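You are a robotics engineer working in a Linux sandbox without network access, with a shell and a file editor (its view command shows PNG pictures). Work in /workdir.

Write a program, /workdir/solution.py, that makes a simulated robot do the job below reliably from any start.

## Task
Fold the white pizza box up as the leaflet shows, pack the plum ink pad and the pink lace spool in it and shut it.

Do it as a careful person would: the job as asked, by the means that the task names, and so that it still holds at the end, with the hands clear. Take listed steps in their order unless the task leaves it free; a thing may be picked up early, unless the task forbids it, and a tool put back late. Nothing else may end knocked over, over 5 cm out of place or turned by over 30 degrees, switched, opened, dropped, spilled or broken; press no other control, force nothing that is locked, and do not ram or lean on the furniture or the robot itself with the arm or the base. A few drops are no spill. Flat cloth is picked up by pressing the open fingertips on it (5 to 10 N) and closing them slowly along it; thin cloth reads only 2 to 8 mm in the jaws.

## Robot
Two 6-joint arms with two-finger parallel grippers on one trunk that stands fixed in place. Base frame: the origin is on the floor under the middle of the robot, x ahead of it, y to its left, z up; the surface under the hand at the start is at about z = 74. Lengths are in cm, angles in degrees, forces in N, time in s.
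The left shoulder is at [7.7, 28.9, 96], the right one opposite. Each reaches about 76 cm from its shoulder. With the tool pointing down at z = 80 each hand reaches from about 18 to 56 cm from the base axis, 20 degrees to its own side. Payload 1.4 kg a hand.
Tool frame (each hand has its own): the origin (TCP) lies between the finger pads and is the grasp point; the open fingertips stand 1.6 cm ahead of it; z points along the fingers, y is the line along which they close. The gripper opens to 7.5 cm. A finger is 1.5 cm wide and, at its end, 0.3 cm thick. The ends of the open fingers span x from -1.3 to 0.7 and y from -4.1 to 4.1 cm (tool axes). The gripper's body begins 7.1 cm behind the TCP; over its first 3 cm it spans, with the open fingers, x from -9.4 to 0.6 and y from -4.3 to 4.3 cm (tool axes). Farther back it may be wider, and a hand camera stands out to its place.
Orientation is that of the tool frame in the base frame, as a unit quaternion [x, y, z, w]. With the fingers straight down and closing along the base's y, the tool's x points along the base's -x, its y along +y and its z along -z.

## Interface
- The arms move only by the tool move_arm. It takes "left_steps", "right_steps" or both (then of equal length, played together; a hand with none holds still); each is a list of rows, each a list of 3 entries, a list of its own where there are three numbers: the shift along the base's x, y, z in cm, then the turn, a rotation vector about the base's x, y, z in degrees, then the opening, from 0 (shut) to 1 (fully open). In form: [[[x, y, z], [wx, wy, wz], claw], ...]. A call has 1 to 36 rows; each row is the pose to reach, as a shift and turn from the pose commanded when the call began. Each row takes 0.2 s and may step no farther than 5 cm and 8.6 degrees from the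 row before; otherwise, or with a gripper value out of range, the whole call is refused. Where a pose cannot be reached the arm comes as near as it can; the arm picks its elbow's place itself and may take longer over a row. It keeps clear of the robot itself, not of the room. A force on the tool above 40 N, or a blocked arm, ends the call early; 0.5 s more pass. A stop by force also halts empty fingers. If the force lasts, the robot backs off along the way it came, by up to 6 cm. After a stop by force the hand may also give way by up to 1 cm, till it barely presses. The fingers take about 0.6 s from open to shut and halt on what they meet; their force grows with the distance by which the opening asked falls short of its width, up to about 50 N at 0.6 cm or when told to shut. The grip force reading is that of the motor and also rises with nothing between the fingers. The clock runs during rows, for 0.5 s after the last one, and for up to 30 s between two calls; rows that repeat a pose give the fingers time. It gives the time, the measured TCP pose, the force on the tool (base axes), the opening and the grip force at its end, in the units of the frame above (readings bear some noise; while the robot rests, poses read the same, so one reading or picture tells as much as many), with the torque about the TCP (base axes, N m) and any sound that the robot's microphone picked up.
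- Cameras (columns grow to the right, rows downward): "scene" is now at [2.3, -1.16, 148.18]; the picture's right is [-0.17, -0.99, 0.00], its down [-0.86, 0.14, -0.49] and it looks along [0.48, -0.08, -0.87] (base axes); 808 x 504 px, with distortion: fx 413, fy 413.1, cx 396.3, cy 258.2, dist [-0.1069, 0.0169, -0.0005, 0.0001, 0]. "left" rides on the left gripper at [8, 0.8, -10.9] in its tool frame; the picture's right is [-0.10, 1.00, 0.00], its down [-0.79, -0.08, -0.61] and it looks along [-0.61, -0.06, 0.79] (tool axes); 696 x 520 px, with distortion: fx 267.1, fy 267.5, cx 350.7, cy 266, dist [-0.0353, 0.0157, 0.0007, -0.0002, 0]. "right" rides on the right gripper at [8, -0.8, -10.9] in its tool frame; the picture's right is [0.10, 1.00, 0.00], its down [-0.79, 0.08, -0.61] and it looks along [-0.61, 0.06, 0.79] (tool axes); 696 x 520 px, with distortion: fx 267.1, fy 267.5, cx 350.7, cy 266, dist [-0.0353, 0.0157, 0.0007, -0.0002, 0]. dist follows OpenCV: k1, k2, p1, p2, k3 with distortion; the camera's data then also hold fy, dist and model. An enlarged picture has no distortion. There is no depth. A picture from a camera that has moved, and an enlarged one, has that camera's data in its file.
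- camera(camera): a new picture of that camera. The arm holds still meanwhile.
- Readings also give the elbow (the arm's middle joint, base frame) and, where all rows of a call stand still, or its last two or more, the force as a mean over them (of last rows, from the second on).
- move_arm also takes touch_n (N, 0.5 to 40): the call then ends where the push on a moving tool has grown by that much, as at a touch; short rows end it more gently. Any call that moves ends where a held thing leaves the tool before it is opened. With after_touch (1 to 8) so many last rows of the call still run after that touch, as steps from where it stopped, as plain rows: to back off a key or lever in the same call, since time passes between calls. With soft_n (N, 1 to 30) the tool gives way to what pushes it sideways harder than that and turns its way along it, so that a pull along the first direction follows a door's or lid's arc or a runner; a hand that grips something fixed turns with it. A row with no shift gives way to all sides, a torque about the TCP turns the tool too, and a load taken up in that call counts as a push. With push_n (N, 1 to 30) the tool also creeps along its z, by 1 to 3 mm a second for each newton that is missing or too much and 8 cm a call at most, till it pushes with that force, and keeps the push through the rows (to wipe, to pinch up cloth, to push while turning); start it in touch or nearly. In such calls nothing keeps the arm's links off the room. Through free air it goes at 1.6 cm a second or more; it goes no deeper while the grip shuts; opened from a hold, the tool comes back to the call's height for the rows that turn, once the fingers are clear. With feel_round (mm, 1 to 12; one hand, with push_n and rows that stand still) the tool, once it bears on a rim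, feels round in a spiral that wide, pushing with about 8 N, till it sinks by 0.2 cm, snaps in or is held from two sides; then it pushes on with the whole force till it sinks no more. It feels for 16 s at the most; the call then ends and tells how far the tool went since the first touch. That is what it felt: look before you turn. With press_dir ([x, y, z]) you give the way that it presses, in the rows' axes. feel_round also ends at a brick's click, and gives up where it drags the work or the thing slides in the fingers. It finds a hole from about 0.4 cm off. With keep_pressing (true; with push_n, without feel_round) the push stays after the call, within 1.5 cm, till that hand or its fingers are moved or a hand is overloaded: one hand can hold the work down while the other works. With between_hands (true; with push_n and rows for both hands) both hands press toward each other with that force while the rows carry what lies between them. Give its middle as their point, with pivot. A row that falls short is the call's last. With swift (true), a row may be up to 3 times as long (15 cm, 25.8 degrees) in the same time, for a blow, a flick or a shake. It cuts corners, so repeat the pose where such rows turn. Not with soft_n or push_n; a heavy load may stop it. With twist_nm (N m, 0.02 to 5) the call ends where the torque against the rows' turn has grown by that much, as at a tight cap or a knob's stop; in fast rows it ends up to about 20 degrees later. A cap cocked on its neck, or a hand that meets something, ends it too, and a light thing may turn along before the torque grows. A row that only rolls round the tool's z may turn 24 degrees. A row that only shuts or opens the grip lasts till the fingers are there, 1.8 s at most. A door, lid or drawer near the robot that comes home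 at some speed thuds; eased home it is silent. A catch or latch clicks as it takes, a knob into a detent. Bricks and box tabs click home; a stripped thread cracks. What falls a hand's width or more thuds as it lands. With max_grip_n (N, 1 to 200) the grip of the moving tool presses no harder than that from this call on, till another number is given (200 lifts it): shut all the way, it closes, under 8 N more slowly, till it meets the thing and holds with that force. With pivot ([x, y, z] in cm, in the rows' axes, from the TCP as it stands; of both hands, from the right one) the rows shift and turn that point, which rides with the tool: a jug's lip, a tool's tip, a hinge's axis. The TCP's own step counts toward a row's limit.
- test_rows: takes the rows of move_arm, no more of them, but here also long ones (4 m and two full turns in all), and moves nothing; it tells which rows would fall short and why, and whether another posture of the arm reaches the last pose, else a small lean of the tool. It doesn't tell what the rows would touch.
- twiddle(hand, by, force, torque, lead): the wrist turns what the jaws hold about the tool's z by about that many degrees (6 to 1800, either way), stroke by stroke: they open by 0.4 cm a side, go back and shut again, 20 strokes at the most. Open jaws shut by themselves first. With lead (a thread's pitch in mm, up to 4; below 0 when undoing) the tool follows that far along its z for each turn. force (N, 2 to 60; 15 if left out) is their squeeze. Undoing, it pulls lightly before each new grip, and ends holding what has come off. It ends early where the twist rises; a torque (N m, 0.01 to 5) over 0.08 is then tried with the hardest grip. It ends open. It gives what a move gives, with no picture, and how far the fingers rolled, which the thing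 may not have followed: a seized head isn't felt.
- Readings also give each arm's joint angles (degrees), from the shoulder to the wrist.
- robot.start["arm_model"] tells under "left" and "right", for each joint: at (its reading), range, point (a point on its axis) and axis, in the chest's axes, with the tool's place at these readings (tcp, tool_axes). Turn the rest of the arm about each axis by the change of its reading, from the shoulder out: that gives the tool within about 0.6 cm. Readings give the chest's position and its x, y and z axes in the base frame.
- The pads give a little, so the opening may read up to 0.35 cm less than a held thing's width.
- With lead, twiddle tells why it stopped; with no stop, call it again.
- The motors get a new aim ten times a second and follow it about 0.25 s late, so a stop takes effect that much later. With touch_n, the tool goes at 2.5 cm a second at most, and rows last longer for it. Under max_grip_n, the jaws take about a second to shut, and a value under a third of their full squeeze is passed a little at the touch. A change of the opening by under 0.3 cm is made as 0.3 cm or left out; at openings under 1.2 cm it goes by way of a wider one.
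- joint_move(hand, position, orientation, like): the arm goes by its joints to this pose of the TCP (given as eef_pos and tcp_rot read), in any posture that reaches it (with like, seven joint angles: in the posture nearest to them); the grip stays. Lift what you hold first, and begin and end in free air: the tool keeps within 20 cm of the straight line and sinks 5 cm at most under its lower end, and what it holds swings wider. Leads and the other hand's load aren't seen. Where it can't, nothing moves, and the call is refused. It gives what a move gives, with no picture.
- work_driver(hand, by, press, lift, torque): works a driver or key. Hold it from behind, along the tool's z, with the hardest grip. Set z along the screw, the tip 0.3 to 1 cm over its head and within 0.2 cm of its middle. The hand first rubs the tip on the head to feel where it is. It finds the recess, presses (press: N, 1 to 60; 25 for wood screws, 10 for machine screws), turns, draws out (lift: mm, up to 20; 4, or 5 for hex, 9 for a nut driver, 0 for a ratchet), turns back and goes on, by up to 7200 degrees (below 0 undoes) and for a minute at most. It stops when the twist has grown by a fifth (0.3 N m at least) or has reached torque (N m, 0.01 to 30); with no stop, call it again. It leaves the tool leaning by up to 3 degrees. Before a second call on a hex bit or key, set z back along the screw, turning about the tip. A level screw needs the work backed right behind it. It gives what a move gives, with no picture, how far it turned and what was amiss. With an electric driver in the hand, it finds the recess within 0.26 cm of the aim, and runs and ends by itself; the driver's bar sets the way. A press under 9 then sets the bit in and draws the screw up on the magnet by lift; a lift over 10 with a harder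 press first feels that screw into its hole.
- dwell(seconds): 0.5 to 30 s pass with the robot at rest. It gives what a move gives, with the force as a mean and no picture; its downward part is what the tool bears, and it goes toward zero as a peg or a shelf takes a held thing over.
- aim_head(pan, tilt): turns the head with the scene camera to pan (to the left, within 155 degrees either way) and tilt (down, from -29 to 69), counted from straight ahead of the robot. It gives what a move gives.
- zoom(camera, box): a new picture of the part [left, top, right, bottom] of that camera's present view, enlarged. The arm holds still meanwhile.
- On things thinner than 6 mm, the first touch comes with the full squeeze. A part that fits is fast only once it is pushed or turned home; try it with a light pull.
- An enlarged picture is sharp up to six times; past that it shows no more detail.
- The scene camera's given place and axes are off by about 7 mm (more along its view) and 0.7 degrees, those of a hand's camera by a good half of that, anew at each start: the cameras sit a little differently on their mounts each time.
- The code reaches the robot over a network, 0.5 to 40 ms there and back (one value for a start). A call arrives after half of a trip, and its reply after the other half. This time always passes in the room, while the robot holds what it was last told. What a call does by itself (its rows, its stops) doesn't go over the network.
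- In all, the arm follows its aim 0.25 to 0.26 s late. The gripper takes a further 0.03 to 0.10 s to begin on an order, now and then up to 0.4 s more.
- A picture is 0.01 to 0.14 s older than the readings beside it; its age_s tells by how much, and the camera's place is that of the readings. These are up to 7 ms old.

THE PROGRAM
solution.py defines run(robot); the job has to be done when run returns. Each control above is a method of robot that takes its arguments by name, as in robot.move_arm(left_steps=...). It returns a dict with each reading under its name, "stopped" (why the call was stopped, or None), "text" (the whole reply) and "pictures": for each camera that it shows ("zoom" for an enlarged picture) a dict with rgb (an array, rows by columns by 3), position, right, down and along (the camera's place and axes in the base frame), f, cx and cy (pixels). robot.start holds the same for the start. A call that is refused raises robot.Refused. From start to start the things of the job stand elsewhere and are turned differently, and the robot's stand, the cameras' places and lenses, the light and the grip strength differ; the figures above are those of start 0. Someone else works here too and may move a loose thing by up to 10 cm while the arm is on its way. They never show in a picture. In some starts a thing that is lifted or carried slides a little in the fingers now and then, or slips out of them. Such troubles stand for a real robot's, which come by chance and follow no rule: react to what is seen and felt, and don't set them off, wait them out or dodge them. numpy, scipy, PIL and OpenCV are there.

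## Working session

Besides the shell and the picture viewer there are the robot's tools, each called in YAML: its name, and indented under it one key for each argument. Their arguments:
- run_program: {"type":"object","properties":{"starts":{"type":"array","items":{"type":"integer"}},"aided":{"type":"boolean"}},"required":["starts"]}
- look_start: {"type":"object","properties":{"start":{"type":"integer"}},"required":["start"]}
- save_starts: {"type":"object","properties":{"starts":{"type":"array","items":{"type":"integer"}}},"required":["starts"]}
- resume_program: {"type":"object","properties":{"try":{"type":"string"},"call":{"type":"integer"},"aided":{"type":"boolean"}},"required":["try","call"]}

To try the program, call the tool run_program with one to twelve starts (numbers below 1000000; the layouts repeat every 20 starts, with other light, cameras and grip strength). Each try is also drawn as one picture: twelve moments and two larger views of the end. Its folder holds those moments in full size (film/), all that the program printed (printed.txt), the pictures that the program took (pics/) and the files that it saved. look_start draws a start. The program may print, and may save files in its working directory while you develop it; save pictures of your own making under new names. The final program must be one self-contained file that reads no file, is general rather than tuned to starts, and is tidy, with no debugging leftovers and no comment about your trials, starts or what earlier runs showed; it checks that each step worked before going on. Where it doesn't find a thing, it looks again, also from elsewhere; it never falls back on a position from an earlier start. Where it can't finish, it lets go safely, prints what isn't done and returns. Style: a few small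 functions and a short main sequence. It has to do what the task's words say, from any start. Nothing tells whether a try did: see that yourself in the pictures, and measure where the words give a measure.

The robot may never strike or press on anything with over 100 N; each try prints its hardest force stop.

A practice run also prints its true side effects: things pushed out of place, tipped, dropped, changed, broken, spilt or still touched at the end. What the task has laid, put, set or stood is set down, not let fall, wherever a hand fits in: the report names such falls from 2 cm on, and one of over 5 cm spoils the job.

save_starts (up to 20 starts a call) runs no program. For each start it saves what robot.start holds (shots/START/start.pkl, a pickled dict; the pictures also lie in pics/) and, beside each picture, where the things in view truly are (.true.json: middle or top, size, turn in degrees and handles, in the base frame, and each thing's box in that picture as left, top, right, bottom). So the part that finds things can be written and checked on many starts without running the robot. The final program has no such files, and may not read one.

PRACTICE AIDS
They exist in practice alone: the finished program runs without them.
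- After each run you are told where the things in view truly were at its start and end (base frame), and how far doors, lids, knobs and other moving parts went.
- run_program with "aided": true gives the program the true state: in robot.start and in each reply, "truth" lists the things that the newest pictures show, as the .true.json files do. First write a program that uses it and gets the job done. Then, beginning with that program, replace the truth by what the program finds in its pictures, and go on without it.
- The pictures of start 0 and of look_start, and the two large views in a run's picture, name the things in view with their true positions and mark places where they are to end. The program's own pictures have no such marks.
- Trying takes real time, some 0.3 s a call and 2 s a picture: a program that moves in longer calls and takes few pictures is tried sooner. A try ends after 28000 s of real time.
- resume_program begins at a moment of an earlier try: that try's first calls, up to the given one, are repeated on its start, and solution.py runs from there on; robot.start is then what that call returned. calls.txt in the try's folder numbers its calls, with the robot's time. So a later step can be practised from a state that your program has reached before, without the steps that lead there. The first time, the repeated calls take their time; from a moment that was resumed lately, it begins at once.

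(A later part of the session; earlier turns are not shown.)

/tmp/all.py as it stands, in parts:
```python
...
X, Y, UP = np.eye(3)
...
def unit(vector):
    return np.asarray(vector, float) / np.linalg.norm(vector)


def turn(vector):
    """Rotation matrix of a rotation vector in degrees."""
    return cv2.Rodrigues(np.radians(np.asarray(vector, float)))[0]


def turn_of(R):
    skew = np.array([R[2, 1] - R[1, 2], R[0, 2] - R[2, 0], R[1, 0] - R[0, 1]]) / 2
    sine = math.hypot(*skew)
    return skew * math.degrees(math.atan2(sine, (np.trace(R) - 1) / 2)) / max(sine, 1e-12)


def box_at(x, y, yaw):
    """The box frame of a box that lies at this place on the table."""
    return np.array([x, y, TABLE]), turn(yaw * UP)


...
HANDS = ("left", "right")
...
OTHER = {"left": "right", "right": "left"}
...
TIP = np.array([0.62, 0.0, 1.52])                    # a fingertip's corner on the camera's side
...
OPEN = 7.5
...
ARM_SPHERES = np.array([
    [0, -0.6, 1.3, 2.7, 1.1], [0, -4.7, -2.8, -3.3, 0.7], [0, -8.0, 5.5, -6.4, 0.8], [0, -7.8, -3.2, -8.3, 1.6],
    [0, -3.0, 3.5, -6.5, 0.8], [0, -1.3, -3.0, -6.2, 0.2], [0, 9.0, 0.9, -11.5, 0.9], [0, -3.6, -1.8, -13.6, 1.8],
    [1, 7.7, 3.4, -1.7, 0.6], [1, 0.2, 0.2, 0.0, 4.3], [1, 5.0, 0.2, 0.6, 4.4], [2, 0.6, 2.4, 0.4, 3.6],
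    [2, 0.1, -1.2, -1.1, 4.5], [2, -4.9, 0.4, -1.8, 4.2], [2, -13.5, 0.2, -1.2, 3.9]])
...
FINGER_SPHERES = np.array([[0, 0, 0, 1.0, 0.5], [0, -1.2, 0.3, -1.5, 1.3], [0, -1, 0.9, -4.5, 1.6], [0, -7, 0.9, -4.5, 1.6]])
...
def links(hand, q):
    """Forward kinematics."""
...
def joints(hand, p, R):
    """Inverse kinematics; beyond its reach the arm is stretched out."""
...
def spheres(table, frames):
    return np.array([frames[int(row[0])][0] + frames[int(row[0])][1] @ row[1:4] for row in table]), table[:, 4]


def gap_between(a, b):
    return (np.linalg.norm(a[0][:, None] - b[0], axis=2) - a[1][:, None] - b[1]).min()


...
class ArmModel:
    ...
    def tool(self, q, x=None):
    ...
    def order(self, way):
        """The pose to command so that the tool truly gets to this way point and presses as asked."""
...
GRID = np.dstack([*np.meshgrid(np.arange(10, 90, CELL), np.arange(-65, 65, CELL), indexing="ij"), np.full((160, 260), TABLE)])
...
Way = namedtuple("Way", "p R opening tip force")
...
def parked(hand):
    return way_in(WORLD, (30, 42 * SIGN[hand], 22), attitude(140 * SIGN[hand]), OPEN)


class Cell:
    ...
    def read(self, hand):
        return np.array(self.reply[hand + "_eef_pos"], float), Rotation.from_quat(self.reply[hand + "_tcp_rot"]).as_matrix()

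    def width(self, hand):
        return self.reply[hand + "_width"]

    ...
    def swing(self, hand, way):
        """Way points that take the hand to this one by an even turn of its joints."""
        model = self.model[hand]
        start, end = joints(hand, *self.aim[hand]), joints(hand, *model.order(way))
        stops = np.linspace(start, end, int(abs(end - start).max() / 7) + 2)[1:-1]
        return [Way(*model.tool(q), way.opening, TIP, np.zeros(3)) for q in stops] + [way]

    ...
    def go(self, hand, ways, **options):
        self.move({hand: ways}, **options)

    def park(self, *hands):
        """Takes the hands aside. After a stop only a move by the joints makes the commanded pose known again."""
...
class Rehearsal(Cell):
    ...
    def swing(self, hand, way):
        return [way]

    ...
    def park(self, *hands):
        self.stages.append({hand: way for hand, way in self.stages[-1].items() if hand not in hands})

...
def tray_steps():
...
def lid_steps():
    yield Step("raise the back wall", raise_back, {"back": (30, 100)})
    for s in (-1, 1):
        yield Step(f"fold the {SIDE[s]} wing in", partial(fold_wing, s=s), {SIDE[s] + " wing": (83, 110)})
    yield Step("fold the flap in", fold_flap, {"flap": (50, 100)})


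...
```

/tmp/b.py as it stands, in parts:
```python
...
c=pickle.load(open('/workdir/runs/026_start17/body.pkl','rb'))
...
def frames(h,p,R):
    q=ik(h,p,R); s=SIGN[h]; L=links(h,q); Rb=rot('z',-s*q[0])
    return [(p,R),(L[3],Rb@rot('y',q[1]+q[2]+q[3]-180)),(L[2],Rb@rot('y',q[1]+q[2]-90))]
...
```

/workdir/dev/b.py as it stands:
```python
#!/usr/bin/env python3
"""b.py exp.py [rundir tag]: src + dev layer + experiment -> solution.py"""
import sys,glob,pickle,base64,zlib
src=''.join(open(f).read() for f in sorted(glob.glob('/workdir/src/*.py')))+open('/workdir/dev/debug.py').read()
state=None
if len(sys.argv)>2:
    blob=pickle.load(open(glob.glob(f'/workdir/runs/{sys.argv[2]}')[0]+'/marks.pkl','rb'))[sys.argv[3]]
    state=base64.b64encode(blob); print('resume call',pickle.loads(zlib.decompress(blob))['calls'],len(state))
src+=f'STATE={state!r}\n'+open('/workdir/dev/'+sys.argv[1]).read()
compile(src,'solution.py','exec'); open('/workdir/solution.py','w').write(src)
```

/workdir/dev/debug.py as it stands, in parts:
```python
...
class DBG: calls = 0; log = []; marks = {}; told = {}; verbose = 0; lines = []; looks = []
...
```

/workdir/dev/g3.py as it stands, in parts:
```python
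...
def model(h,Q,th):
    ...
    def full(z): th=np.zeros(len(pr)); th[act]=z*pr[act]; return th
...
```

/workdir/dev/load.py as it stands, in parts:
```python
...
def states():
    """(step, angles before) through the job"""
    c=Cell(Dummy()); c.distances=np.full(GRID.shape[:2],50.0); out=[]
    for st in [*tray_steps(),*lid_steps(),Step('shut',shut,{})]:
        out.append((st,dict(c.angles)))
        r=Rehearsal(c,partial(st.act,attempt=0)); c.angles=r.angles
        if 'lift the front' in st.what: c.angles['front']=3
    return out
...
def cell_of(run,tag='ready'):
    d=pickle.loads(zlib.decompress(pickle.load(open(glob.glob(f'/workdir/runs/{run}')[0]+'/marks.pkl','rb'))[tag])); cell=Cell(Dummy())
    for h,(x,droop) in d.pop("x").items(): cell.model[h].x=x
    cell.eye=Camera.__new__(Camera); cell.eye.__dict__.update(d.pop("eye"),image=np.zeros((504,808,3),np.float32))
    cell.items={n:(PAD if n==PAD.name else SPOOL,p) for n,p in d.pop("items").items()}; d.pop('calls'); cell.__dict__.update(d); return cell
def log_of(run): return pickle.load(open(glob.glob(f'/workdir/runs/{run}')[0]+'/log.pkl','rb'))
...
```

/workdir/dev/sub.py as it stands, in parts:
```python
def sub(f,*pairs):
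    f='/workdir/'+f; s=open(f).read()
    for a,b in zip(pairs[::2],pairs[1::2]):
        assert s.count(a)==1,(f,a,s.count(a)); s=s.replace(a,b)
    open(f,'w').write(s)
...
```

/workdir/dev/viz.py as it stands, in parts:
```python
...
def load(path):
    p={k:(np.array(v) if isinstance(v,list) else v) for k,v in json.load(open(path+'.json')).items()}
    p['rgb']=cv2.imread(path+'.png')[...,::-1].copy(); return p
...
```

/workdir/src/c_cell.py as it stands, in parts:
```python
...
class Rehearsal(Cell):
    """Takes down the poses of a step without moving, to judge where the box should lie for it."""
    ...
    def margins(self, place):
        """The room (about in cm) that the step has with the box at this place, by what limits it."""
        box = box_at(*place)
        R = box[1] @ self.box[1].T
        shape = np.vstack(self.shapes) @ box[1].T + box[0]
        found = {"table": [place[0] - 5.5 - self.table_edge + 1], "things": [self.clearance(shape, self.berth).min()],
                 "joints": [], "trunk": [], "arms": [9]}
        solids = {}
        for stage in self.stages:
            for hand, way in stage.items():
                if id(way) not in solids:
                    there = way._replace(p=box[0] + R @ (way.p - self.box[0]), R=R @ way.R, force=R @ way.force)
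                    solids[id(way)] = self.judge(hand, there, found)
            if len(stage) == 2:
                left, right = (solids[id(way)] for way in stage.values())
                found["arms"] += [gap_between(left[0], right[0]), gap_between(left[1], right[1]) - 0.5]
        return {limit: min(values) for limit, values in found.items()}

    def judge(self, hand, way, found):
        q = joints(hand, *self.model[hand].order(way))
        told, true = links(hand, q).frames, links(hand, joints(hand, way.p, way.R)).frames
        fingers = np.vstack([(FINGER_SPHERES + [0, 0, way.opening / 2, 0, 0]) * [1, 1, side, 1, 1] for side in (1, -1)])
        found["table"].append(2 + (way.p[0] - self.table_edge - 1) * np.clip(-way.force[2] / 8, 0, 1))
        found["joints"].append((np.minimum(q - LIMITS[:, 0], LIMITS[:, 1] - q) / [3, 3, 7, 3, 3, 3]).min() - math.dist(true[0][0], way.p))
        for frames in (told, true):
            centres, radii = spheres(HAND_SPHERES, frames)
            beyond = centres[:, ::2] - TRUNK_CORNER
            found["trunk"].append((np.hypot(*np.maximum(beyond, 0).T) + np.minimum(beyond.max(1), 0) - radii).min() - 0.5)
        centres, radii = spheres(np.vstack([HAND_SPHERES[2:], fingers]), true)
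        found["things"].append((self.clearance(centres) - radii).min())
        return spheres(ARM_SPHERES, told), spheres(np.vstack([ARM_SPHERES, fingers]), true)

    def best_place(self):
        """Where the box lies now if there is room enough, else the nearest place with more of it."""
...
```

```bash
cd /workdir && ls runs/084_start26/ runs/084_start26/film && cat > /tmp/t1.py <<'E'
exec(open('/workdir/dev/load.py').read())
log,looks=log_of('084_start26')
for n,ctl,where,aim,r in log:
    if n in (130,131,132,133,134,159,160):
        print(n,where,r['t'])
        for h in HANDS:
            print('  ',h,'read q',np.round(r[h+'_joint angles'],0),'mine',joints(h,np.array(r[h+'_eef_pos']),Rotation.from_quat(r[h+'_tcp_rot']).as_matrix()).round(0),'aim',joints(h,*aim[h]).round(0),'elbow',r[h+'_elbow'],'w',r[h+'_width'])
        if n in (131,132): print(r['text'][:900])
E
python3 /tmp/t1.py
```

```text
runs/084_start26/:
calls.txt
film
film.png
log.pkl
marks.pkl
pics
printed.txt
solution.py
trace.txt

runs/084_start26/film:
00_0s.png
01_18s.png
02_35s.png
03_60s.png
04_83s.png
05_110s.png
06_132s.png
07_179s.png
08_231s.png
09_296s.png
10_348s.png
11_431s.png
130 lift_edge<crease_side 187.8
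   left read q [ 13.  57.   0.  74.  33.  53. -65.] mine [ 13.  57.  73.  33.  53. -65.] aim [ 13.  59.  71.  36.  55. -65.] elbow [29.5, 24.5, 110.39] w 6.07
   right read q [ 53.  49.   0.  89.  23.  80. -44.] mine [ 53.  49.  89.  23.  80. -44.] aim [ 53.  50.  89.  24.  82. -45.] elbow [19.1, -12.5, 113.39] w 0.0
131 lift_edge<crease_side 191.9
   left read q [ 16.  34.   0.  80.  48.  54. -62.] mine [ 16.  34.  80.  48.  53. -62.] aim [ 14.  58.  74.  44.  51. -62.] elbow [22.1, 25.52, 117.89] w 6.07
   right read q [ 53.  49.   0.  89.  23.  80. -44.] mine [ 53.  49.  89.  23.  80. -44.] aim [ 53.  50.  89.  24.  82. -45.] elbow [19.1, -12.5, 113.39] w 0.0
t: 191.9
left_eef_pos: [49.32, 10.9, 91.03]
left_tcp_rot: [0.629, 0.697, -0.224, 0.262]
left_wrist_force: [10.3, 2.2, 4.3]
left_moment: [-0.07, -0.28, 0.02]
left_width: 6.07
left_grip_force: 3.8
left_joint angles: [15.6, 33.8, 0.0, 79.9, 48.0, 53.5, -62.4]
left_elbow: [22.1, 25.52, 117.89]
left hand out of reach, approached as far as the arm can: row 18 (row 18: the arm would meet the other arm; short by 1.2 cm and 0.0 degrees)
right_eef_pos: [35.0, 8.37, 75.53]
right_tcp_rot: [0.748, -0.635, -0.096, -0.163]
right_wrist_force: [-4.9, -2.3, 19.8]
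right_moment: [0.12, -0.12, 0.05]
right_width: 0.0
right_grip_force: 45.5
right_joint angles: [53.2, 48.7, 0.0, 88.7, 23.0, 80.3, -44.5]
right_elbow: [19.1, -12.5, 113.39]
left joints allow a turn about the tool's z of: [0.0, -180.0]
chest position: [-0.01, 0.0, 95.99]
chest axes: [[1.0, 0.0, 0.0002], [0.0, 1.0, 0.0001], [-0.0002, -0.0001, 1.0]]

132 withdraw 192.6
   left read q [ 16.  34.   0.  80.  48.  54. -62.] mine [ 16.  34.  80.  48.  53. -62.] aim [ 16.  34.  80.  48.  53. -62.] elbow [22.1, 25.52, 117.89] w 6.07
   right read q [ 53.  49.   0.  89.  23.  80. -44.] mine [ 53.  49.  89.  23.  80. -44.] aim [ 53.  50.  89.  24.  82. -45.] elbow [19.1, -12.5, 113.39] w 0.0
t: 192.6
left_eef_pos: [49.32, 10.89, 91.03]
left_tcp_rot: [0.629, 0.697, -0.224, 0.262]
left_wrist_force: [10.6, 1.7, 3.4]
left_moment: [-0.08, -0.3, -0.03]
left_width: 6.07
left_grip_force: 4.2
left_joint angles: [15.6, 33.8, 0.0, 79.9, 48.0, 53.5, -62.4]
left_elbow: [22.1, 25.52, 117.89]
right_eef_pos: [35.0, 8.37, 75.53]
right_tcp_rot: [0.748, -0.635, -0.096, -0.163]
right_wrist_force: [-4.5, -1.8, 19.3]
right_moment: [0.14, -0.14, 0.01]
right_width: 0.0
right_grip_force: 44.8
right_joint angles: [53.2, 48.7, 0.0, 88.7, 23.0, 80.3, -44.5]
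right_elbow: [19.1, -12.5, 113.39]
right hand out of reach, approached as far as the arm can: row 1 (row 1: the arm would meet the other arm; short by 1.9 cm and 3.0 degrees)
right joints allow a turn about the tool's z of: [0.0, -70.0]
chest position: [-0.01, 0.01, 95.99]
chest axes: [[1.0, 0.0, 0.0002], [0.0, 1.0, 0.0001], [-0.0002, -0.0001, 1.0]]
133 park<withdraw 193.9
   left read q [ 16.  34.   0.  80.  57.  52. -60.] mine [ 16.  34.  80.  57.  52. -60.] aim [ 16.  34.  80.  48.  53. -62.] elbow [22.0, 25.37, 117.91] w 5.99
   right read q [ 53.  48.   0.  89.  20.  82. -45.] mine [ 53.  48.  88.  20.  82. -45.] aim [ 53.  49.  89.  23.  80. -44.] elbow [19.1, -12.71, 113.6] w 7.44
134 withdraw 194.6
   left read q [ 16.  34.   0.  80.  57.  52. -60.] mine [ 16.  34.  80.  57.  52. -60.] aim [ 16.  34.  80.  48.  53. -62.] elbow [22.0, 25.37, 117.91] w 5.99
   right read q [ 53.  48.   0.  89.  20.  82. -45.] mine [ 53.  48.  88.  20.  82. -45.] aim [ 53.  48.  88.  20.  82. -45.] elbow [19.1, -12.71, 113.6] w 7.44
159 lift_edge<crease_side 240.1
   left read q [ 13.  52.   0.  82.  25.  54. -59.] mine [ 13.  52.  83.  25.  54. -59.] aim [ 13.  54.  80.  27.  56. -59.] elbow [28.4, 24.89, 112.09] w 6.07
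   right read q [ 52.  46.   0.  93.  22.  78. -51.] mine [ 52.  46.  93.  22.  78. -51.] aim [ 52.  47.  94.  22.  79. -51.] elbow [18.89, -13.29, 114.3] w 0.0
160 lift_edge<crease_side 243.8
   left read q [ 15.  33.   0.  85.  43.  54. -56.] mine [ 15.  33.  85.  43.  54. -56.] aim [ 14.  53.  83.  37.  50. -55.] elbow [21.89, 25.59, 118.09] w 6.03
   right read q [ 52.  46.   0.  93.  22.  78. -51.] mine [ 52.  46.  93.  22.  78. -51.] aim [ 52.  47.  94.  22.  79. -51.] elbow [18.9, -13.38, 114.31] w 0.0
```

```bash
cd /workdir && ls -la runs/02[3-6]*/ | head -50; grep -ln "coll.pkl\|coll.npy" dev/*.py; grep -n "test_rows" dev/*.py | head
```

```text
runs/023_start17/:
total 1552
drwxr-xr-x  3 agent agent    4096 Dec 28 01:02 .
drwxr-xr-x 94 agent agent    4096 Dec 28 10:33 ..
-rw-r--r--  1 agent agent     933 Jan  1  1970 calls.txt
drwxr-xr-x  2 agent agent    4096 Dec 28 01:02 film
-rw-r--r--  1 agent agent 1399217 Jan  1  1970 film.png
-rw-r--r--  1 agent agent  134704 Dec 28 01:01 log.pkl
-rw-r--r--  1 agent agent    3405 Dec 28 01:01 printed.txt
-rw-r--r--  1 agent agent   26451 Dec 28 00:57 solution.py
-rw-r--r--  1 agent agent    2078 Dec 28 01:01 states.pkl

runs/024_start17/:
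total 3248
drwxr-xr-x  3 agent agent    4096 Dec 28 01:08 .
drwxr-xr-x 94 agent agent    4096 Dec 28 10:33 ..
-rw-r--r--  1 agent agent    9375 Jan  1  1970 calls.txt
-rw-r--r--  1 agent agent 1833710 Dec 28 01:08 coll.pkl
drwxr-xr-x  2 agent agent    4096 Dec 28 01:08 film
-rw-r--r--  1 agent agent 1431023 Jan  1  1970 film.png
-rw-r--r--  1 agent agent     530 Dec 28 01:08 printed.txt
-rw-r--r--  1 agent agent   27081 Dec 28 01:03 solution.py

runs/025_start17/:
total 2476
drwxr-xr-x  4 agent agent    4096 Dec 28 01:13 .
drwxr-xr-x 94 agent agent    4096 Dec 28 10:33 ..
-rw-r--r--  1 agent agent    9608 Jan  1  1970 calls.txt
-rw-r--r--  1 agent agent 1052891 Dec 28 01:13 coll.pkl
drwxr-xr-x  2 agent agent    4096 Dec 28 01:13 film
-rw-r--r--  1 agent agent 1415280 Jan  1  1970 film.png
drwxr-xr-x  2 agent agent    4096 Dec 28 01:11 pics
-rw-r--r--  1 agent agent       4 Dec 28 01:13 printed.txt
-rw-r--r--  1 agent agent   26606 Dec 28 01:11 solution.py

runs/026_start17/:
total 2092
drwxr-xr-x  4 agent agent    4096 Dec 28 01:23 .
drwxr-xr-x 94 agent agent    4096 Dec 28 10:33 ..
-rw-r--r--  1 agent agent  952520 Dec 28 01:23 body.pkl
-rw-r--r--  1 agent agent    8246 Jan  1  1970 calls.txt
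drwxr-xr-x  2 agent agent    4096 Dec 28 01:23 film
-rw-r--r--  1 agent agent 1124291 Jan  1  1970 film.png
drwxr-xr-x  2 agent agent    4096 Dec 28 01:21 pics
-rw-r--r--  1 agent agent       4 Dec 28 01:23 printed.txt
-rw-r--r--  1 agent agent   25849 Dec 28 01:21 solution.py
dev/chk.py
dev/e16.py
dev/e17.py
dev/e16.py:27:        try: text = robot.test_rows(**rows)["text"]
dev/e17.py:21:            try: text = robot.test_rows(left_steps=rows)["text"]
dev/e18.py:13:        try: text = robot.test_rows(left_steps=rows)["text"]
```

View /workdir/runs/084_start26/film/07_179s.png

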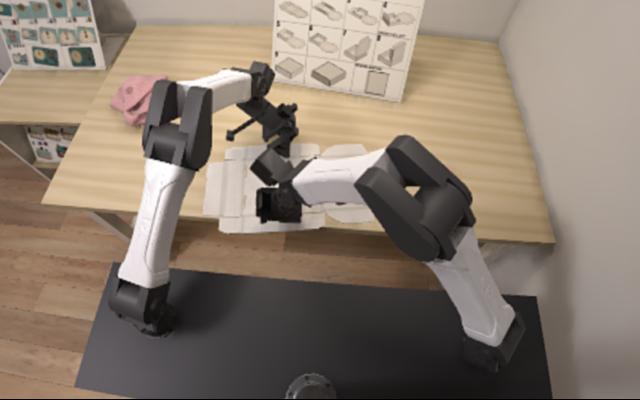

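```bash
cd /workdir && cat dev/e17.py; python3 - <<'E'
import pickle
d=pickle.load(open('/workdir/runs/025_start17/coll.pkl','rb'))
print(len(d),type(d[0]),len(d[0]))
for x in d[5]:
    print(str(x)[:1500]); print('--')
E
cat dev/chk.py | head -40
```

```text
def run(robot):
    import pickle
    g = rig17(robot)
    rng = np.random.default_rng(1); out = []
    def pose(h):
        az = rng.choice([90 * SIGN[h], 180, rng.uniform(45, 315)], p=[.5, .3, .2])
        return attitude(az, rng.uniform(-15, 50), rng.choice([0, rng.uniform(-45, 45)]))
    poses = [((0, -3), -90, 25, 0, 0), ((-5, 0), -90, 45, 0, 0), ((3, 0), -90, 0, 0, 1), ((0, 0), 180, 15, 0, 0), ((3, 0), 180, 10, -40, 1), ((2, 2), -90, 25, 35, 1), ((2, 0), -90, 25, -30, 0), ((2, 0), 225, 20, 0, 0), ((4, 0), 180, 40, 0, 1), ((0, -3), -90, 25, 0, 1)]
    for uv, az, lean, tilt, cl in poses:
        w = g.way((uv[0] - 3, uv[1] - 5, 9), attitude(az, lean, tilt), cl)
        g.move(right=g.swing("right", w) + [w] * 2)
        other = g.read("right"); n = 0
        for _ in range(600):
            RL = pose("left")
            d = np.array([*cs(90 + rng.uniform(-115, 115)), 0]); c = other[0] + [0, 0, rng.uniform(-6, 5)]
            P = [(c + d * s, RL) for s in np.linspace(25.5, 0, 35)]
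            P = [x for x in P if margin("left", *x) > 3 and (x[0] + x[1] @ [-4.4, 0, -8])[0] > 26]
            if len(P) < 22 or np.linalg.norm(P[0][0] - c) < 15 or np.linalg.norm(P[-1][0] - c) > 1: continue
            claw = float(rng.choice([0, 1]))
            rows = [[(p - g.aim["left"][0]).tolist(), turn_of(R @ g.aim["left"][1].T).tolist(), claw] for p, R in P]
            try: text = robot.test_rows(left_steps=rows)["text"]
            except robot.Refused as e: text = "REFUSED " + str(e)
            out.append((other, cl, P, claw, text)); n += 1
            if n >= 45: break
    pickle.dump(out, open("coll.pkl", "wb")); print(len(out))
450 <class 'tuple'> 5
(array([32.79, -2.8 , 84.66]), array([[-0.05433871, -0.99847968, -0.00925386],
       [-0.89826048,  0.04483296,  0.43717058],
       [-0.43609107,  0.03206767, -0.899331  ]]))
--
0
--
[(array([35.40615513, 20.30234257, 81.67453227]), array([[ 0.2947297 ,  0.92063578, -0.25605499],
       [ 0.69498732, -0.39042253, -0.60379042],
       [-0.6558407 ,  0.        , -0.75489931]])), (array([35.32176303, 19.55710572, 81.67453227]), array([[ 0.2947297 ,  0.92063578, -0.25605499],
       [ 0.69498732, -0.39042253, -0.60379042],
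       [-0.6558407 ,  0.        , -0.75489931]])), (array([35.23737093, 18.81186886, 81.67453227]), array([[ 0.2947297 ,  0.92063578, -0.25605499],
       [ 0.69498732, -0.39042253, -0.60379042],
       [-0.6558407 ,  0.        , -0.75489931]])), (array([35.15297883, 18.066632  , 81.67453227]), array([[ 0.2947297 ,  0.92063578, -0.25605499],
       [ 0.69498732, -0.39042253, -0.60379042],
       [-0.6558407 ,  0.        , -0.75489931]])), (array([35.06858673, 17.32139514, 81.67453227]), array([[ 0.2947297 ,  0.92063578, -0.25605499],
       [ 0.69498732, -0.39042253, -0.60379042],
       [-0.6558407 ,  0.        , -0.75489931]])), (array([34.98419463, 16.57615829, 81.67453227]), array([[ 0.2947297 ,  0.92063578, -0.25605499],
       [ 0.69498732, -0.39042253, -0.60379042],
       [-0.6558407 ,  0.        , -0.75489931]])), (array([34.89980253, 15.83092143, 81.67453227]), array([[ 0.2947297 ,  0.92063578, -0.25605499],
       [ 0.69498732, -0.39042253, -0.60379042],
       [-0.6558407 ,  0.        , -0.75489931]])), (array([34.81541042, 15.08568457, 81.67453227]), array([[ 0.2947297 ,  0.92063578, -0.25605499],
       [ 0.69498732, -0.390422
--
1.0
--
left hand would fall short: row 29, 30, 31, 32 (row 29: the arm would meet the other arm; short by 0.9 cm and 0.0 degrees; no clear posture reaches the last pose from here; it does with the tool turned by [-13.0, -3.0, 7.0] degrees about the base axes)
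--
"""Offline clearances (dry run only)."""
COLL = np.load('/workdir/dev/coll.npy'); BODY = np.load('/workdir/dev/body.npz'); BS, BP = BODY['s'], BODY['plate']
def _frames(h, p, R):
    q = ik(h, p, R); L = links(h, q); Rb = rot('z', -SIGN[h] * q[0])
    return [(L[3], R), (L[3], Rb @ rot('y', q[1] + q[2] + q[3] - 180)), (L[2], Rb @ rot('y', q[1] + q[2] - 90))]
def _pts(S, F): return np.array([F[int(s[0])][0] + F[int(s[0])][1] @ s[1:4] for s in S])
def arm_gap(L, Rr):
    A, B = _pts(COLL, _frames('left', *L)), _pts(COLL, _frames('right', *Rr))
    return (np.linalg.norm(A[:, None] - B[None], axis=2) - COLL[:, 4][:, None] - COLL[:, 4][None]).min()
def body_gap(h, p, R):
    F = _frames(h, p, R); F[0] = (p, R); P = _pts(BS, F); dx, dz = P[:, 0] - BP[0], P[:, 2] - BP[1]
    return (np.hypot(np.maximum(dx, 0), np.maximum(dz, 0)) + np.minimum(np.maximum(dx, dz), 0) - BS[:, 4]).min()
def hand_cloud(claw):
    """points of the hand other than the last 2 cm of the fingers, tool frame; with labels"""
    out = []
    for s in (1, -1):
        for z in (-.5, -1.5, -2.5, -3.5, -4.5):
            for x in np.linspace(.5, np.interp(z, (-5, -3.5, 1.5), (-9.4, -6.5, -1.1)), 5):
                for t in (0, np.interp(z, (-4.5, 1.5), (2.5, .25))): out.append((x, s * (claw * 3.75 + t), z, 0))
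    for x in np.linspace(-9.4, .6, 8):
        for y in np.linspace(-4.3, 4.3, 7):
            for z in (-5.3, -8): out.append((x, y, z, 1))
    for d in np.ndindex(3, 3, 3): out.append((8.4 + (d[0] - 1) * 1.7, (d[1] - 1) * 2.2, -11.5 + (d[2] - 1) * 1.7, 2))
    for z in (-10, -13, -16, -19):
        for a in range(0, 360, 45): out.append((-4.4 + 3.6 * np.cos(np.radians(a)), 3.6 * np.sin(np.radians(a)), z, 3))
    return np.array(out)
def box_gap(X, angles):
    """distance of box-frame points to the nearest panel"""
    best = (99, '', 0)
    for name, (R, t) in placed(angles).items():
        Y = (X - t) @ R; poly = np.array(PANELS[name][3]); a, b = poly, np.roll(poly, -1, 0); e = b - a
        d = Y[:, None, :2] - a; k = np.clip((d * e).sum(2) / (e * e).sum(1), 0, 1)
        side = np.linalg.norm(d - k[..., None] * e, axis=2).min(1)
        inside = (((a[:, 1] > Y[:, 1:2]) != (b[:, 1] > Y[:, 1:2])) & (Y[:, :1] < a[:, 0] + (Y[:, 1:2] - a[:, 1]) * e[:, 0] / (e[:, 1] + 1e-12))).sum(1) % 2 == 1
        dist = np.hypot(np.where(inside, 0, side), Y[:, 2]) - .14
        if dist.min() < best[0]: best = (dist.min(), name, dist.argmin())
    return best

def full_gap(L, Rr, cl, cr):
    P = []
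```

```bash
cd /workdir && cat > /tmp/t2.py <<'E'
exec(open('/workdir/dev/load.py').read())
for ql,qr in (([15.6,33.8,79.9,48,53.5,-62.4],[53.2,48.7,88.7,23,80.3,-44.5]),([15,33,85,43,54,-56],[52,46,93,22,78,-51])):
    L=links('left',np.array(ql,float));R=links('right',np.array(qr,float))
    print('L',np.round(L.points,1).tolist(),L.p,'\nR',np.round(R.points,1).tolist(),R.p)
    a,b=spheres(ARM_SPHERES,L.frames),spheres(ARM_SPHERES,R.frames)
    D=np.linalg.norm(a[0][:,None]-b[0],axis=2)-a[1][:,None]-b[1]
    for k in np.argsort(D.ravel())[:5]: print(np.unravel_index(k,D.shape),D.ravel()[k].round(1),a[0][k//15],b[0][k%15])
    # in the right wrist frame / left tool frame
    print('right j5 motor in left tool frame',(b[0][8:12]-L.p)@L.R)
    print('left hand in right wrist frame',((a[0][:8]-R.frames[1][0])@R.frames[1][1]).round(1))
E
python3 /tmp/t2.py
```

```text
L [[6.0, 30.0, 96.0], [7.9, 29.5, 96.0], [22.1, 25.5, 117.9], [46.0, 18.8, 113.6], [48.2, 18.2, 106.6], [48.2, 18.2, 106.6]] [49.3  10.89 91.02] 
R [[6.0, -30.0, 96.0], [7.2, -28.4, 96.0], [19.1, -12.5, 113.4], [31.7, 4.3, 99.5], [33.1, 6.3, 92.5], [33.1, 6.3, 92.5]] [34.96  8.32 75.49]
(np.int64(1), np.int64(10)) 6.0 [46.59  9.13 96.53] [35.69 10.02 94.72]
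(np.int64(5), np.int64(10)) 6.4 [45.9  13.55 96.55] [35.69 10.02 94.72]
(np.int64(3), np.int64(10)) 6.8 [ 46.     9.94 102.34] [35.69 10.02 94.72]
(np.int64(1), np.int64(9)) 9.3 [46.59  9.13 96.53] [33.1   6.56 92.55]
(np.int64(7), np.int64(10)) 9.5 [ 46.64  16.68 103.7 ] [35.69 10.02 94.72]
right j5 motor in left tool frame [[  2.26 -13.66  -5.41]
 [ -3.1  -16.55   0.27]
 [ -2.07 -13.57  -3.39]
 [ -7.43 -19.39  -4.95]]
left hand in right wrist frame [[ 10.9 -12.7  -7.2]
 [ 11.1  -9.1   0.4]
 [ 17.6 -15.4   3. ]
 [ 13.3  -8.1   5.7]
 [ 17.9 -11.3  -0.5]
 [ 14.   -5.9  -0.7]
 [ 23.5  -1.   -6.7]
 [ 19.2  -4.6   5.1]]
L [[6.0, 30.0, 96.0], [7.9, 29.5, 96.0], [21.8, 25.8, 118.1], [45.4, 19.4, 111.9], [47.8, 18.8, 104.9], [47.8, 18.8, 104.9]] [48.66 11.51 89.39] 
R [[6.0, -30.0, 96.0], [7.2, -28.4, 96.0], [18.9, -13.5, 114.3], [31.6, 2.8, 99.8], [33.1, 4.7, 92.8], [33.1, 4.7, 92.8]] [34.79  7.04 75.83]
(np.int64(1), np.int64(10)) 5.7 [46.44  9.53 95.05] [35.72  8.37 94.98]
(np.int64(3), np.int64(10)) 6.1 [ 46.11  10.32 100.88] [35.72  8.37 94.98]
(np.int64(5), np.int64(10)) 6.5 [45.33 13.86 95.09] [35.72  8.37 94.98]
(np.int64(7), np.int64(10)) 9.2 [ 46.17  17.11 102.18] [35.72  8.37 94.98]
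(np.int64(1), np.int64(9)) 9.3 [46.44  9.53 95.05] [33.05  4.95 92.85]
right j5 motor in left tool frame [[  0.77 -13.    -5.57]
 [ -4.23 -16.75  -0.07]
 [ -3.55 -13.52  -3.61]
 [ -8.14 -19.9   -5.44]]
left hand in right wrist frame [[ 12.  -10.5  -9.6]
 [ 12.1  -7.5  -1.8]
 [ 19.3 -13.4   0.1]
 [ 14.4  -6.8   3.6]
 [ 19.1  -9.1  -3. ]
 [ 14.7  -4.   -2.6]
 [ 23.5   2.2  -8.5]
 [ 19.9  -2.7   3.1]]
```

```bash
cd /workdir && cat > /tmp/t3.py <<'E'
exec(open('/workdir/dev/load.py').read())
d=pickle.load(open('/workdir/runs/025_start17/coll.pkl','rb'))
def fing(op): return np.vstack([(FINGER_SPHERES + [0, 0, op / 2, 0, 0]) * [1, 1, side, 1, 1] for side in (1, -1)])
def gaps(L,R,cl,cr):
    fl=links('left',joints('left',*L)).frames; fr=links('right',joints('right',*R)).frames
    return (gap_between(spheres(ARM_SPHERES,fl),spheres(ARM_SPHERES,fr)),
      gap_between(spheres(np.vstack([ARM_SPHERES,fing(cl)]),fl),spheres(np.vstack([ARM_SPHERES,fing(cr)]),fr)),
      gap_between(spheres(np.vstack([ARM_SPHERES,fing(7.5)]),fl),spheres(np.vstack([ARM_SPHERES,fing(7.5)]),fr)))
rows=[]
for other,cl,P,claw,text in d:
    m=re.search(r'row (\d+): the arm would meet the other arm; short by ([\d.]+)',text)
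    if not m: continue
    k=int(m[1])-1
    if k<1: continue
    rows.append((claw,cl,*gaps(P[k],other,claw*7.5,cl*7.5)))
rows=np.array(rows)
for a in (0,1):
  for b in (0,1):
    s=rows[(rows[:,0]==a)&(rows[:,1]==b)]
    print(a,b,len(s),*(np.percentile(s[:,k],(5,50,95,100)).round(1) for k in (2,3,4)))
E
python3 /tmp/t3.py
cat > /tmp/t4.py <<'E'
exec(open('/workdir/dev/load.py').read())
cell=cell_of('084_start26','move the pink lace spool out of the way')
cell.box=box_at(44.1,15.1,8.2)
def fing(op): return np.vstack([(FINGER_SPHERES + [0, 0, op / 2, 0, 0]) * [1, 1, side, 1, 1] for side in (1, -1)])
class R2(Rehearsal):
    def move(self,ways,**o):
        super().move(ways,**o); self.all=getattr(self,'all',[])+[ways]
r=R2(cell,partial(crease_side,s=-1,attempt=0))
hold=[w for w in r.all if 'right' in w][2]['right'][-1]
lift=[w for w in r.all if 'left' in w and len(w['left'])==19][0]['left']
fr=links('right',joints('right',*cell.model['right'].order(hold))).frames
for i,w in enumerate(lift):
    fl=links('left',joints('left',*cell.model['left'].order(w))).frames
    print(i+1,fl[0][0],*(round(gap_between(spheres(np.vstack([ARM_SPHERES,fing(a)]),fl),spheres(np.vstack([ARM_SPHERES,fing(0)]),fr)),1) for a in (0,6,7.5)))
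E
python3 /tmp/t4.py | tail -6
```

```text
0 0 93 [-1.4 -0.7  0.2  1.3] [-2.1 -0.9  0.1  1.2] [-1.9 -0.9  0.1  1.2]
0 1 90 [-1.1 -0.5  0.4  1.1] [-1.7 -0.8  0.1  1.1] [-1.9 -0.7  0.   1.1]
1 0 92 [-1.4 -0.7 -0.   0.1] [-2.2 -1.  -0.   0.1] [-1.8 -0.9 -0.   0.1]
1 1 69 [-1.1 -0.4  0.8  1.1] [-2.1 -0.8  0.2  0.8] [-2.1 -0.8  0.2  0.8]
14 [46.99 11.24 87.47] 4.8 2.7 2.0
15 [46.39 11.2  88.47] 4.3 2.1 1.4
16 [45.72 11.15 89.46] 3.8 1.5 0.8
17 [45.   11.09 90.42] 3.3 0.9 0.1
18 [44.22 11.03 91.34] 3.0 0.1 -0.6
19 [43.39 10.95 92.24] 2.2 -0.6 -1.2
```

```bash
cd /workdir && grep "==" runs/084_start23/trace.txt | cut -c1-140; grep -h "lift_edge<crease_side.*near=\|lift_edge<crease_side.*far=\|== crease" runs/08[2-4]_start2[34]/trace.txt | cut -c1-170
```

```text
== find the flat box #0-7
== measure the left arm #7-37
== measure the right arm #37-67
== move the plum ink pad out of the way #67-80
== move the pink lace spool out of the way #80-81
== crease the near side #81-118 at [35. -2. 9.] near=10
== crease the far side #118-148 at [36. 0. 11.] far=12
== stand the far side up #148-175 at [36. 0. 11.] far=94
== stand the near side up #175-235 at [40. 4. -10.] near=91/92
== fold the far front ear in #235-251 at [40. 4. -10.] ffe=90/90
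== fold the near front ear in #251-266 at [40. 4. -10.] nfe=90/90
== fold the far back ear in #266-308 at [39. 5. -4.] fbe=91
== fold the near back ear in #308-337 at [40. 2. -3.] nbe=91/90
== lift the front #337-372 at [40. 1. -5.] front=0/0 inner=9/2
== raise the front wall #372-387 at [40. 1. -4.] front=33/52
== lock the inner wall #387-529 at [34. 4. 1.] front=89/89
== raise the back wall #529-544 at [34. 4. 1.] back=42/43
== fold the near wing in #544-555 at [42. 13. -2.] nw=93/90
== fold the far wing in #555-566 at [40. 12. -13.] fw=86
== fold the flap in #566-576 at [44. 8. 5.] flap=64
== pack the plum ink pad #576-592
== pack the pink lace spool #592-609
== shut the lid #609-625 at [44. 7. 5.] back=89 back=89 lid=94/95
#109 lift_edge<crease_side [39.8 -2.1 7. 0. ] near=6
#131 lift_edge<crease_side [35.4 -2.3 10. 53. ] far=8 near=42 back=13 nw=5 F[-5.3 1.2 -0.5]
#132 lift_edge<crease_side [39. -2. 8. 3.] far=0 near=4 back=1 nw=2 F[-0.4 -0.4 -0.4]
#152 lift_edge<crease_side [35.4 -2.4 9. 54. ] far=8 near=51 back=18 nw=6 F[-4.4 1.9 2. ]
#153 lift_edge<crease_side [39.2 -2. 7. 3. ] far=1 near=3 back=1 lid=-2 nw=2 F[-0.6 0.2 0.5]
== crease the near side #81-158 at [39. -2. 8.] near=13
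#171 lift_edge<crease_side [42. -1.6 7. 47. ] far=47 near=49 front=2 back=17 fw=5 F[ 2.2 -1.6 0.8]
#172 lift_edge<crease_side [39.1 -2. 7. 2. ] far=2 near=24 front=0 back=1 fw=2 F[-0.6 -2. 3.4]
#189 lift_edge<crease_side R[-10.94 -0.6 2.36]|3 w5.9 [39.1 -2. 7. 3. ] far=2 F[ 0.4 1.4 -1.9]
#190 lift_edge<crease_side R[-8.97 -0.41 2.73]|8 w6.0 [39.1 -2. 7. 0. ] far=-0 near=40 F[ 8.3 2.5 -4.2]
#191 lift_edge<crease_side [42.6 -1.5 7. 53. ] far=53 front=2 back=22 fw=6 F[ 2.9 -0.7 -0.3]
#192 lift_edge<crease_side [39.1 -2. 7. 8. ] far=8 near=28 back=3 fw=2 F[-0.5 -2. 3.6]
== crease the far side #158-197 at [39. -2. 8.] far=15
#110 lift_edge<crease_side [36.8 -1. 9. 2. ] near=2 nw=2 F[-0.9 1.3 2.3]
#133 lift_edge<crease_side [33.7 -1.4 9. 50. ] far=8 near=50 back=18 lid=7 nw=6 F[-3.9 2.6 1.6]
#135 lift_edge<crease_side [36.8 -1. 9. 6. ] far=1 near=6 back=2 lid=-2 nw=2 F[-0.4 0.9 0.9]
== crease the near side #81-140 at [36. -1. 9.] near=13
#167 lift_edge<crease_side [38.9 0.6 11. 46. ] far=45 near=39 back=17 lid=5 fw=4 F[ 2.6 -0.7 -0.4]
#169 lift_edge<crease_side [36.3 0. 12. 7. ] far=7 near=22 back=3 lid=-2 fw=2 F[-0.4 -1.4 2. ]
== crease the far side #140-174 at [35. -1. 12.] far=14
#123 lift_edge<crease_side [38.2 0. 10. 2. ] near=2 nw=2 F[-1.3 1.5 2.7]
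== crease the near side #81-130 at [38. -0. 10.] near=9
#162 lift_edge<crease_side R[-10.12 -4.8 1.86]|15 w6.1 [37.8 0.8 20. 0. ] near=8 F[ 8.9 2.7 -7.6]
#163 lift_edge<crease_side [40.1 1.7 19. 43. ] far=42 near=41 back=14 lid=6 fw=5 F[ 3.7 -0.2 -0.6]
#165 lift_edge<crease_side [37.8 0.9 19. 4. ] far=4 near=20 back=0 lid=0 fw=2 F[-0.5 -1.3 2. ]
== crease the far side #130-170 at [38. 0. 20.] far=13
#111 lift_edge<crease_side [36.7 -1.1 8. 3. ] near=3 F[-1.6 0.8 1.4]
== crease the near side #81-118 at [35. -2. 9.] near=10
#141 lift_edge<crease_side [39.4 1.2 10. 44. ] far=44 near=49 back=14 lid=6 fw=5 F[ 3.1 -0.4 -1.2]
#143 lift_edge<crease_side [36.8 0.7 11. 2. ] far=2 near=26 back=0 lid=-0 fw=1 F[-0.4 -1.2 1.9]
== crease the far side #118-148 at [36. 0. 11.] far=12
```

```bash
cd /workdir && python3 - <<'E'
exec(open('/workdir/dev/sub.py').read())
sub('src/c_cell.py','''                left, right = (solids[id(way)] for way in stage.values())
                found["arms"] += [gap_between(left[0], right[0]), gap_between(left[1], right[1]) - 0.5]
''','''                found["arms"] += [gap_between(*pair) - 0.7 for pair in zip(*(solids[id(way)] for way in stage.values()))]
''','''        return spheres(ARM_SPHERES, told), spheres(np.vstack([ARM_SPHERES, fingers]), true)
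''','''        return [spheres(np.vstack([ARM_SPHERES, fingers]), frames) for frames in (told, true)]
''')
E
cat dev/sub.py
cat > /tmp/t5.py <<'E'
exec(open('/workdir/dev/load.py').read())
cell=cell_of('084_start26','move the pink lace spool out of the way')
print(cell.table_edge)
S=states()
for st,ang in S:
    cell.angles=dict(ang); cell.box=box_at(44,14,5)
    t=time.time(); r=Rehearsal(cell,partial(st.act,attempt=0)); p=r.best_place(); m=r.margins(p)
    print(st.what[:26].ljust(27),p.round(0),{k:round(v,1) for k,v in m.items()},round(time.time()-t,1))
E
python3 /tmp/t5.py | sed 's/np.float64//g'
```

```text
def sub(f,*pairs):
    f='/workdir/'+f; s=open(f).read()
    for a,b in zip(pairs[::2],pairs[1::2]):
        assert s.count(a)==1,(f,a,s.count(a)); s=s.replace(a,b)
    open(f,'w').write(s)
def fn(f,name,text):
    """replace a top-level function or a method by name"""
    import re
    f='/workdir/'+f; s=open(f).read(); m=re.search(r'^( *)def '+name+r'\(',s,re.M); assert m,name
    e=re.search(r'\n\n+(?= {0,%d}\S)|\n*\Z'%len(m[1]),s[m.start():]); 
    open(f,'w').write(s[:m.start()]+text.strip('\n')+s[m.start()+e.start():])
33.5
crease the near side        [43. 19. -5.] {'table': (0.6), 'things': (5.1), 'joints': (1.1), 'trunk': (10.4), 'arms': (0.0)} 2.2
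crease the far side         [45. 14. 20.] {'table': (2.0), 'things': (8.1), 'joints': (0.8), 'trunk': (15.7), 'arms': (-1.1)} 2.6
stand the far side up       [44. 14.  5.] {'table': (2.0), 'things': (5.0), 'joints': (5.0), 'trunk': (20.0), 'arms': (-1.1)} 2.8
stand the near side up      [44. 14.  5.] {'table': (2.0), 'things': (8.1), 'joints': (9.3), 'trunk': (8.2), 'arms': (-2.2)} 2.6
fold the far front ear in   [44. 14.  5.] {'table': (2.0), 'things': (7.8), 'joints': (7.2), 'trunk': (15.2), 'arms': (1.8)} 0.1
fold the near front ear in  [44. 14.  5.] {'table': (2.0), 'things': (8.1), 'joints': (5.1), 'trunk': (11.1), 'arms': (4.4)} 0.1
fold the far back ear in    [40.  5. -5.] {'table': (2.0), 'things': (3.2), 'joints': (2.6), 'trunk': (12.0), 'arms': (1.1)} 2.0
fold the near back ear in   [41. 10.  5.] {'table': (2.0), 'things': (6.3), 'joints': (3.6), 'trunk': (11.0), 'arms': (4.4)} 1.9
lift the front              [44. 14.  5.] {'table': (2.0), 'things': (8.0), 'joints': (5.1), 'trunk': (9.8), 'arms': (7.4)} 0.1
raise the front wall        [44. 14.  5.] {'table': (2.0), 'things': (3.6), 'joints': (6.6), 'trunk': (9.8), 'arms': (1.5)} 0.1
lock the inner wall         [41. 17. 15.] {'table': (2.0), 'things': (7.2), 'joints': (2.7), 'trunk': (7.3), 'arms': (1.4)} 4.6
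raise the back wall         [44. 14.  5.] {'table': (2.0), 'things': (3.1), 'joints': (4.6), 'trunk': (12.4), 'arms': (6.9)} 0.1
fold the near wing in       [45. 16. -3.] {'table': (2.0), 'things': (12.7), 'joints': (3.0), 'trunk': (6.1), 'arms': (8.4)} 1.8
fold the far wing in        [ 40.  13. -16.] {'table': (2.0), 'things': (9.7), 'joints': (3.6), 'trunk': (12.4), 'arms': 9} 1.4
fold the flap in            [44. 14.  5.] {'table': (2.0), 'things': (12.4), 'joints': (1.8), 'trunk': (12.6), 'arms': (0.8)} 1.0
shut                        [42. 13.  2.] {'table': (2.0), 'things': (3.1), 'joints': (3.7), 'trunk': (11.3), 'arms': (4.2)} 4.7
```

```bash
cd /workdir && cat > /tmp/t6.py <<'E'
exec(open('/workdir/dev/load.py').read())
def fing(op): return np.vstack([(FINGER_SPHERES + [0, 0, op / 2, 0, 0]) * [1, 1, side, 1, 1] for side in (1, -1)])
for run in ('084_start23','083_start23','083_start24','084_start26'):
    log,_=log_of(run); best={}
    for (n,ctl,where,aim,r),nx in zip(log,log[1:]):
        aim=nx[3]; out=[]
        for poses in (aim,{h:(np.array(r[h+'_eef_pos']),Rotation.from_quat(r[h+'_tcp_rot']).as_matrix()) for h in HANDS}):
            S=[spheres(np.vstack([ARM_SPHERES,fing(r[h+'_width'])]),links(h,joints(h,*poses[h])).frames) for h in HANDS]
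            D=np.linalg.norm(S[0][0][:,None]-S[1][0],axis=2)-S[0][1][:,None]-S[1][1]
            out+=[round(D.min(),1),tuple(map(int,np.unravel_index(D.argmin(),D.shape)))]
        key=where.split('<')[-1]+str(n//40)
        if out[0]<3 and (key not in best or out[0]<best[key][1]): best[key]=(n,*out)
    print(run); [print('  ',k,str(v).replace('np.float64','')) for k,v in best.items()]
E
python3 /tmp/t6.py
```

```text
084_start23
   crease_side2 (111, (1.5), (20, 10), (1.7), (21, 10))
   crease_side3 (141, (1.4), (12, 20), (1.9), (13, 22))
   raise_side4 (167, (1.0), (22, 3), (2.3), (21, 1))
   make_room4 (176, (2.5), (22, 2), (2.6), (22, 2))
   dra4 (177, (2.5), (22, 2), (2.6), (22, 2))
   raise_side5 (226, (-0.3), (3, 22), (2.4), (1, 21))
   fold_ear6 (244, (2.6), (6, 18), (1.5), (6, 18))
   fold_ear7 (301, (2.6), (18, 6), (2.0), (18, 6))
   raise_front9 (379, (1.7), (19, 2), (2.3), (20, 2))
   roll_front11 (444, (2.7), (1, 0), (2.5), (1, 0))
   roll_front12 (515, (2.5), (1, 0), (2.5), (1, 0))
   fold_flap14 (572, (1.8), (12, 10), (1.9), (12, 10))
083_start23
   crease_side2 (110, (2.4), (21, 10), (2.2), (21, 10))
   crease_side3 (133, (2.0), (20, 10), (2.9), (21, 10))
   crease_side4 (167, (1.8), (12, 20), (2.1), (13, 22))
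   raise_side4 (195, (0.6), (22, 3), (2.7), (21, 1))
   raise_side5 (217, (1.7), (22, 3), (2.7), (21, 1))
   raise_side6 (260, (-0.8), (3, 22), (2.5), (1, 21))
   raise_side7 (285, (-0.2), (3, 22), (2.9), (1, 21))
   raise_side8 (333, (-0.3), (3, 22), (2.8), (1, 21))
083_start24
   crease_side3 (123, (1.0), (20, 10), (1.3), (20, 10))
   crease_side4 (163, (2.1), (13, 22), (3.0), (13, 22))
   raise_side4 (190, (-0.2), (22, 3), (2.6), (21, 1))
   raise_side5 (214, (1.0), (22, 3), (2.6), (21, 1))
   raise_side6 (243, (-1.1), (3, 22), (2.4), (1, 21))
   raise_front10 (408, (2.0), (19, 2), (2.2), (20, 2))
   fold_flap13 (540, (1.9), (10, 8), (1.8), (10, 8))
084_start26
   withdraw3 (134, (0.3), (21, 10), (0.3), (21, 10))
```

```bash
cd /workdir && cat > dev/x6.py <<'E'
def experiment(cell):
    rng=np.random.default_rng(0); out=[]; DBG.verbose=-1
    def fing(op): return np.vstack([(FINGER_SPHERES + [0, 0, op / 2, 0, 0]) * [1, 1, side, 1, 1] for side in (1, -1)])
    def solid(h,p,R,op): return spheres(np.vstack([ARM_SPHERES,fing(op)]),links(h,joints(h,p,R)).frames)
    def gap(a,b):
        D=np.linalg.norm(a[0][:,None]-b[0],axis=2)-a[1][:,None]-b[1]; i,j=np.unravel_index(D.argmin(),D.shape); return D.min(),unit(b[0][j]-a[0][i])
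    cell.distances=np.full(GRID.shape[:2],50.0); cell.park(*HANDS)
    angles=dict(cell.angles)
    for st in [*tray_steps(),*lid_steps()]:
        cell.angles=dict(angles)
        for k in range(5):
            cell.box=box_at(*(np.array([40,6,0])+rng.uniform(-1,1,3)*[4,9,15]))
            r=Rehearsal(cell,partial(st.act,attempt=0)); cands=[]
            for stage in r.stages:
                if len(stage)==2:
                    P={h:(cell.model[h].order(w)[0]+3*UP,cell.model[h].order(w)[1],w.opening) for h,w in stage.items()}
                    cands.append((gap(solid('left',*P['left']),solid('right',*P['right']))[0],len(cands),P,list(stage)[0]))
            cands=[c for c in sorted(cands) if c[0]<5.5][:6]
            if not cands: continue
            H=cands[0][3]; W=OTHER[H]; p,R,op=cands[0][2][H]
            try:
                cell.go(W,[parked(W)._replace(opening=cands[0][2][W][2])]*4)
                way=Way(*cell.model[H].tool(joints(H,p,R)),op,TIP,np.zeros(3))
                cell.go(H,cell.swing(H,way._replace(p=way.p+6*UP))+[way]*3)
            except Stopped:
                cell.park(*HANDS); continue
            held=solid(H,*cell.aim[H],op)
            for i in range(12):
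                p,R,_=cands[i%len(cands)][2][W]
                if i>=2: p=p+rng.normal(0,1.5,3); R=turn(rng.normal(0,6,3))@R
                g,d=gap(solid(W,p,R,cell.width(W)),held)
                P=[(p+d*s,R) for s in g+np.linspace(-4.5,4,35)]
                rows=[[(a-cell.aim[W][0]).tolist(),turn_of(b@cell.aim[W][1].T).tolist(),min(cell.opening[W]/OPEN,1)] for a,b in P]
                try: text=cell.robot.test_rows(**{W+'_steps':rows})['text']
                except cell.robot.Refused as e: text='REFUSED '+str(e)
                out.append((st.what,W,cell.aim[H],cell.read(H),cell.width(H),P,cell.width(W),text))
            try: cell.go(H,[way._replace(p=way.p+6*UP)]); cell.park(H)
            except Stopped: cell.park(*HANDS)
        angles=r.angles
    pickle.dump(out,open('coll.pkl','wb')); print(len(out))
E
python3 dev/b.py x6.py
```

```text
(no output)
```

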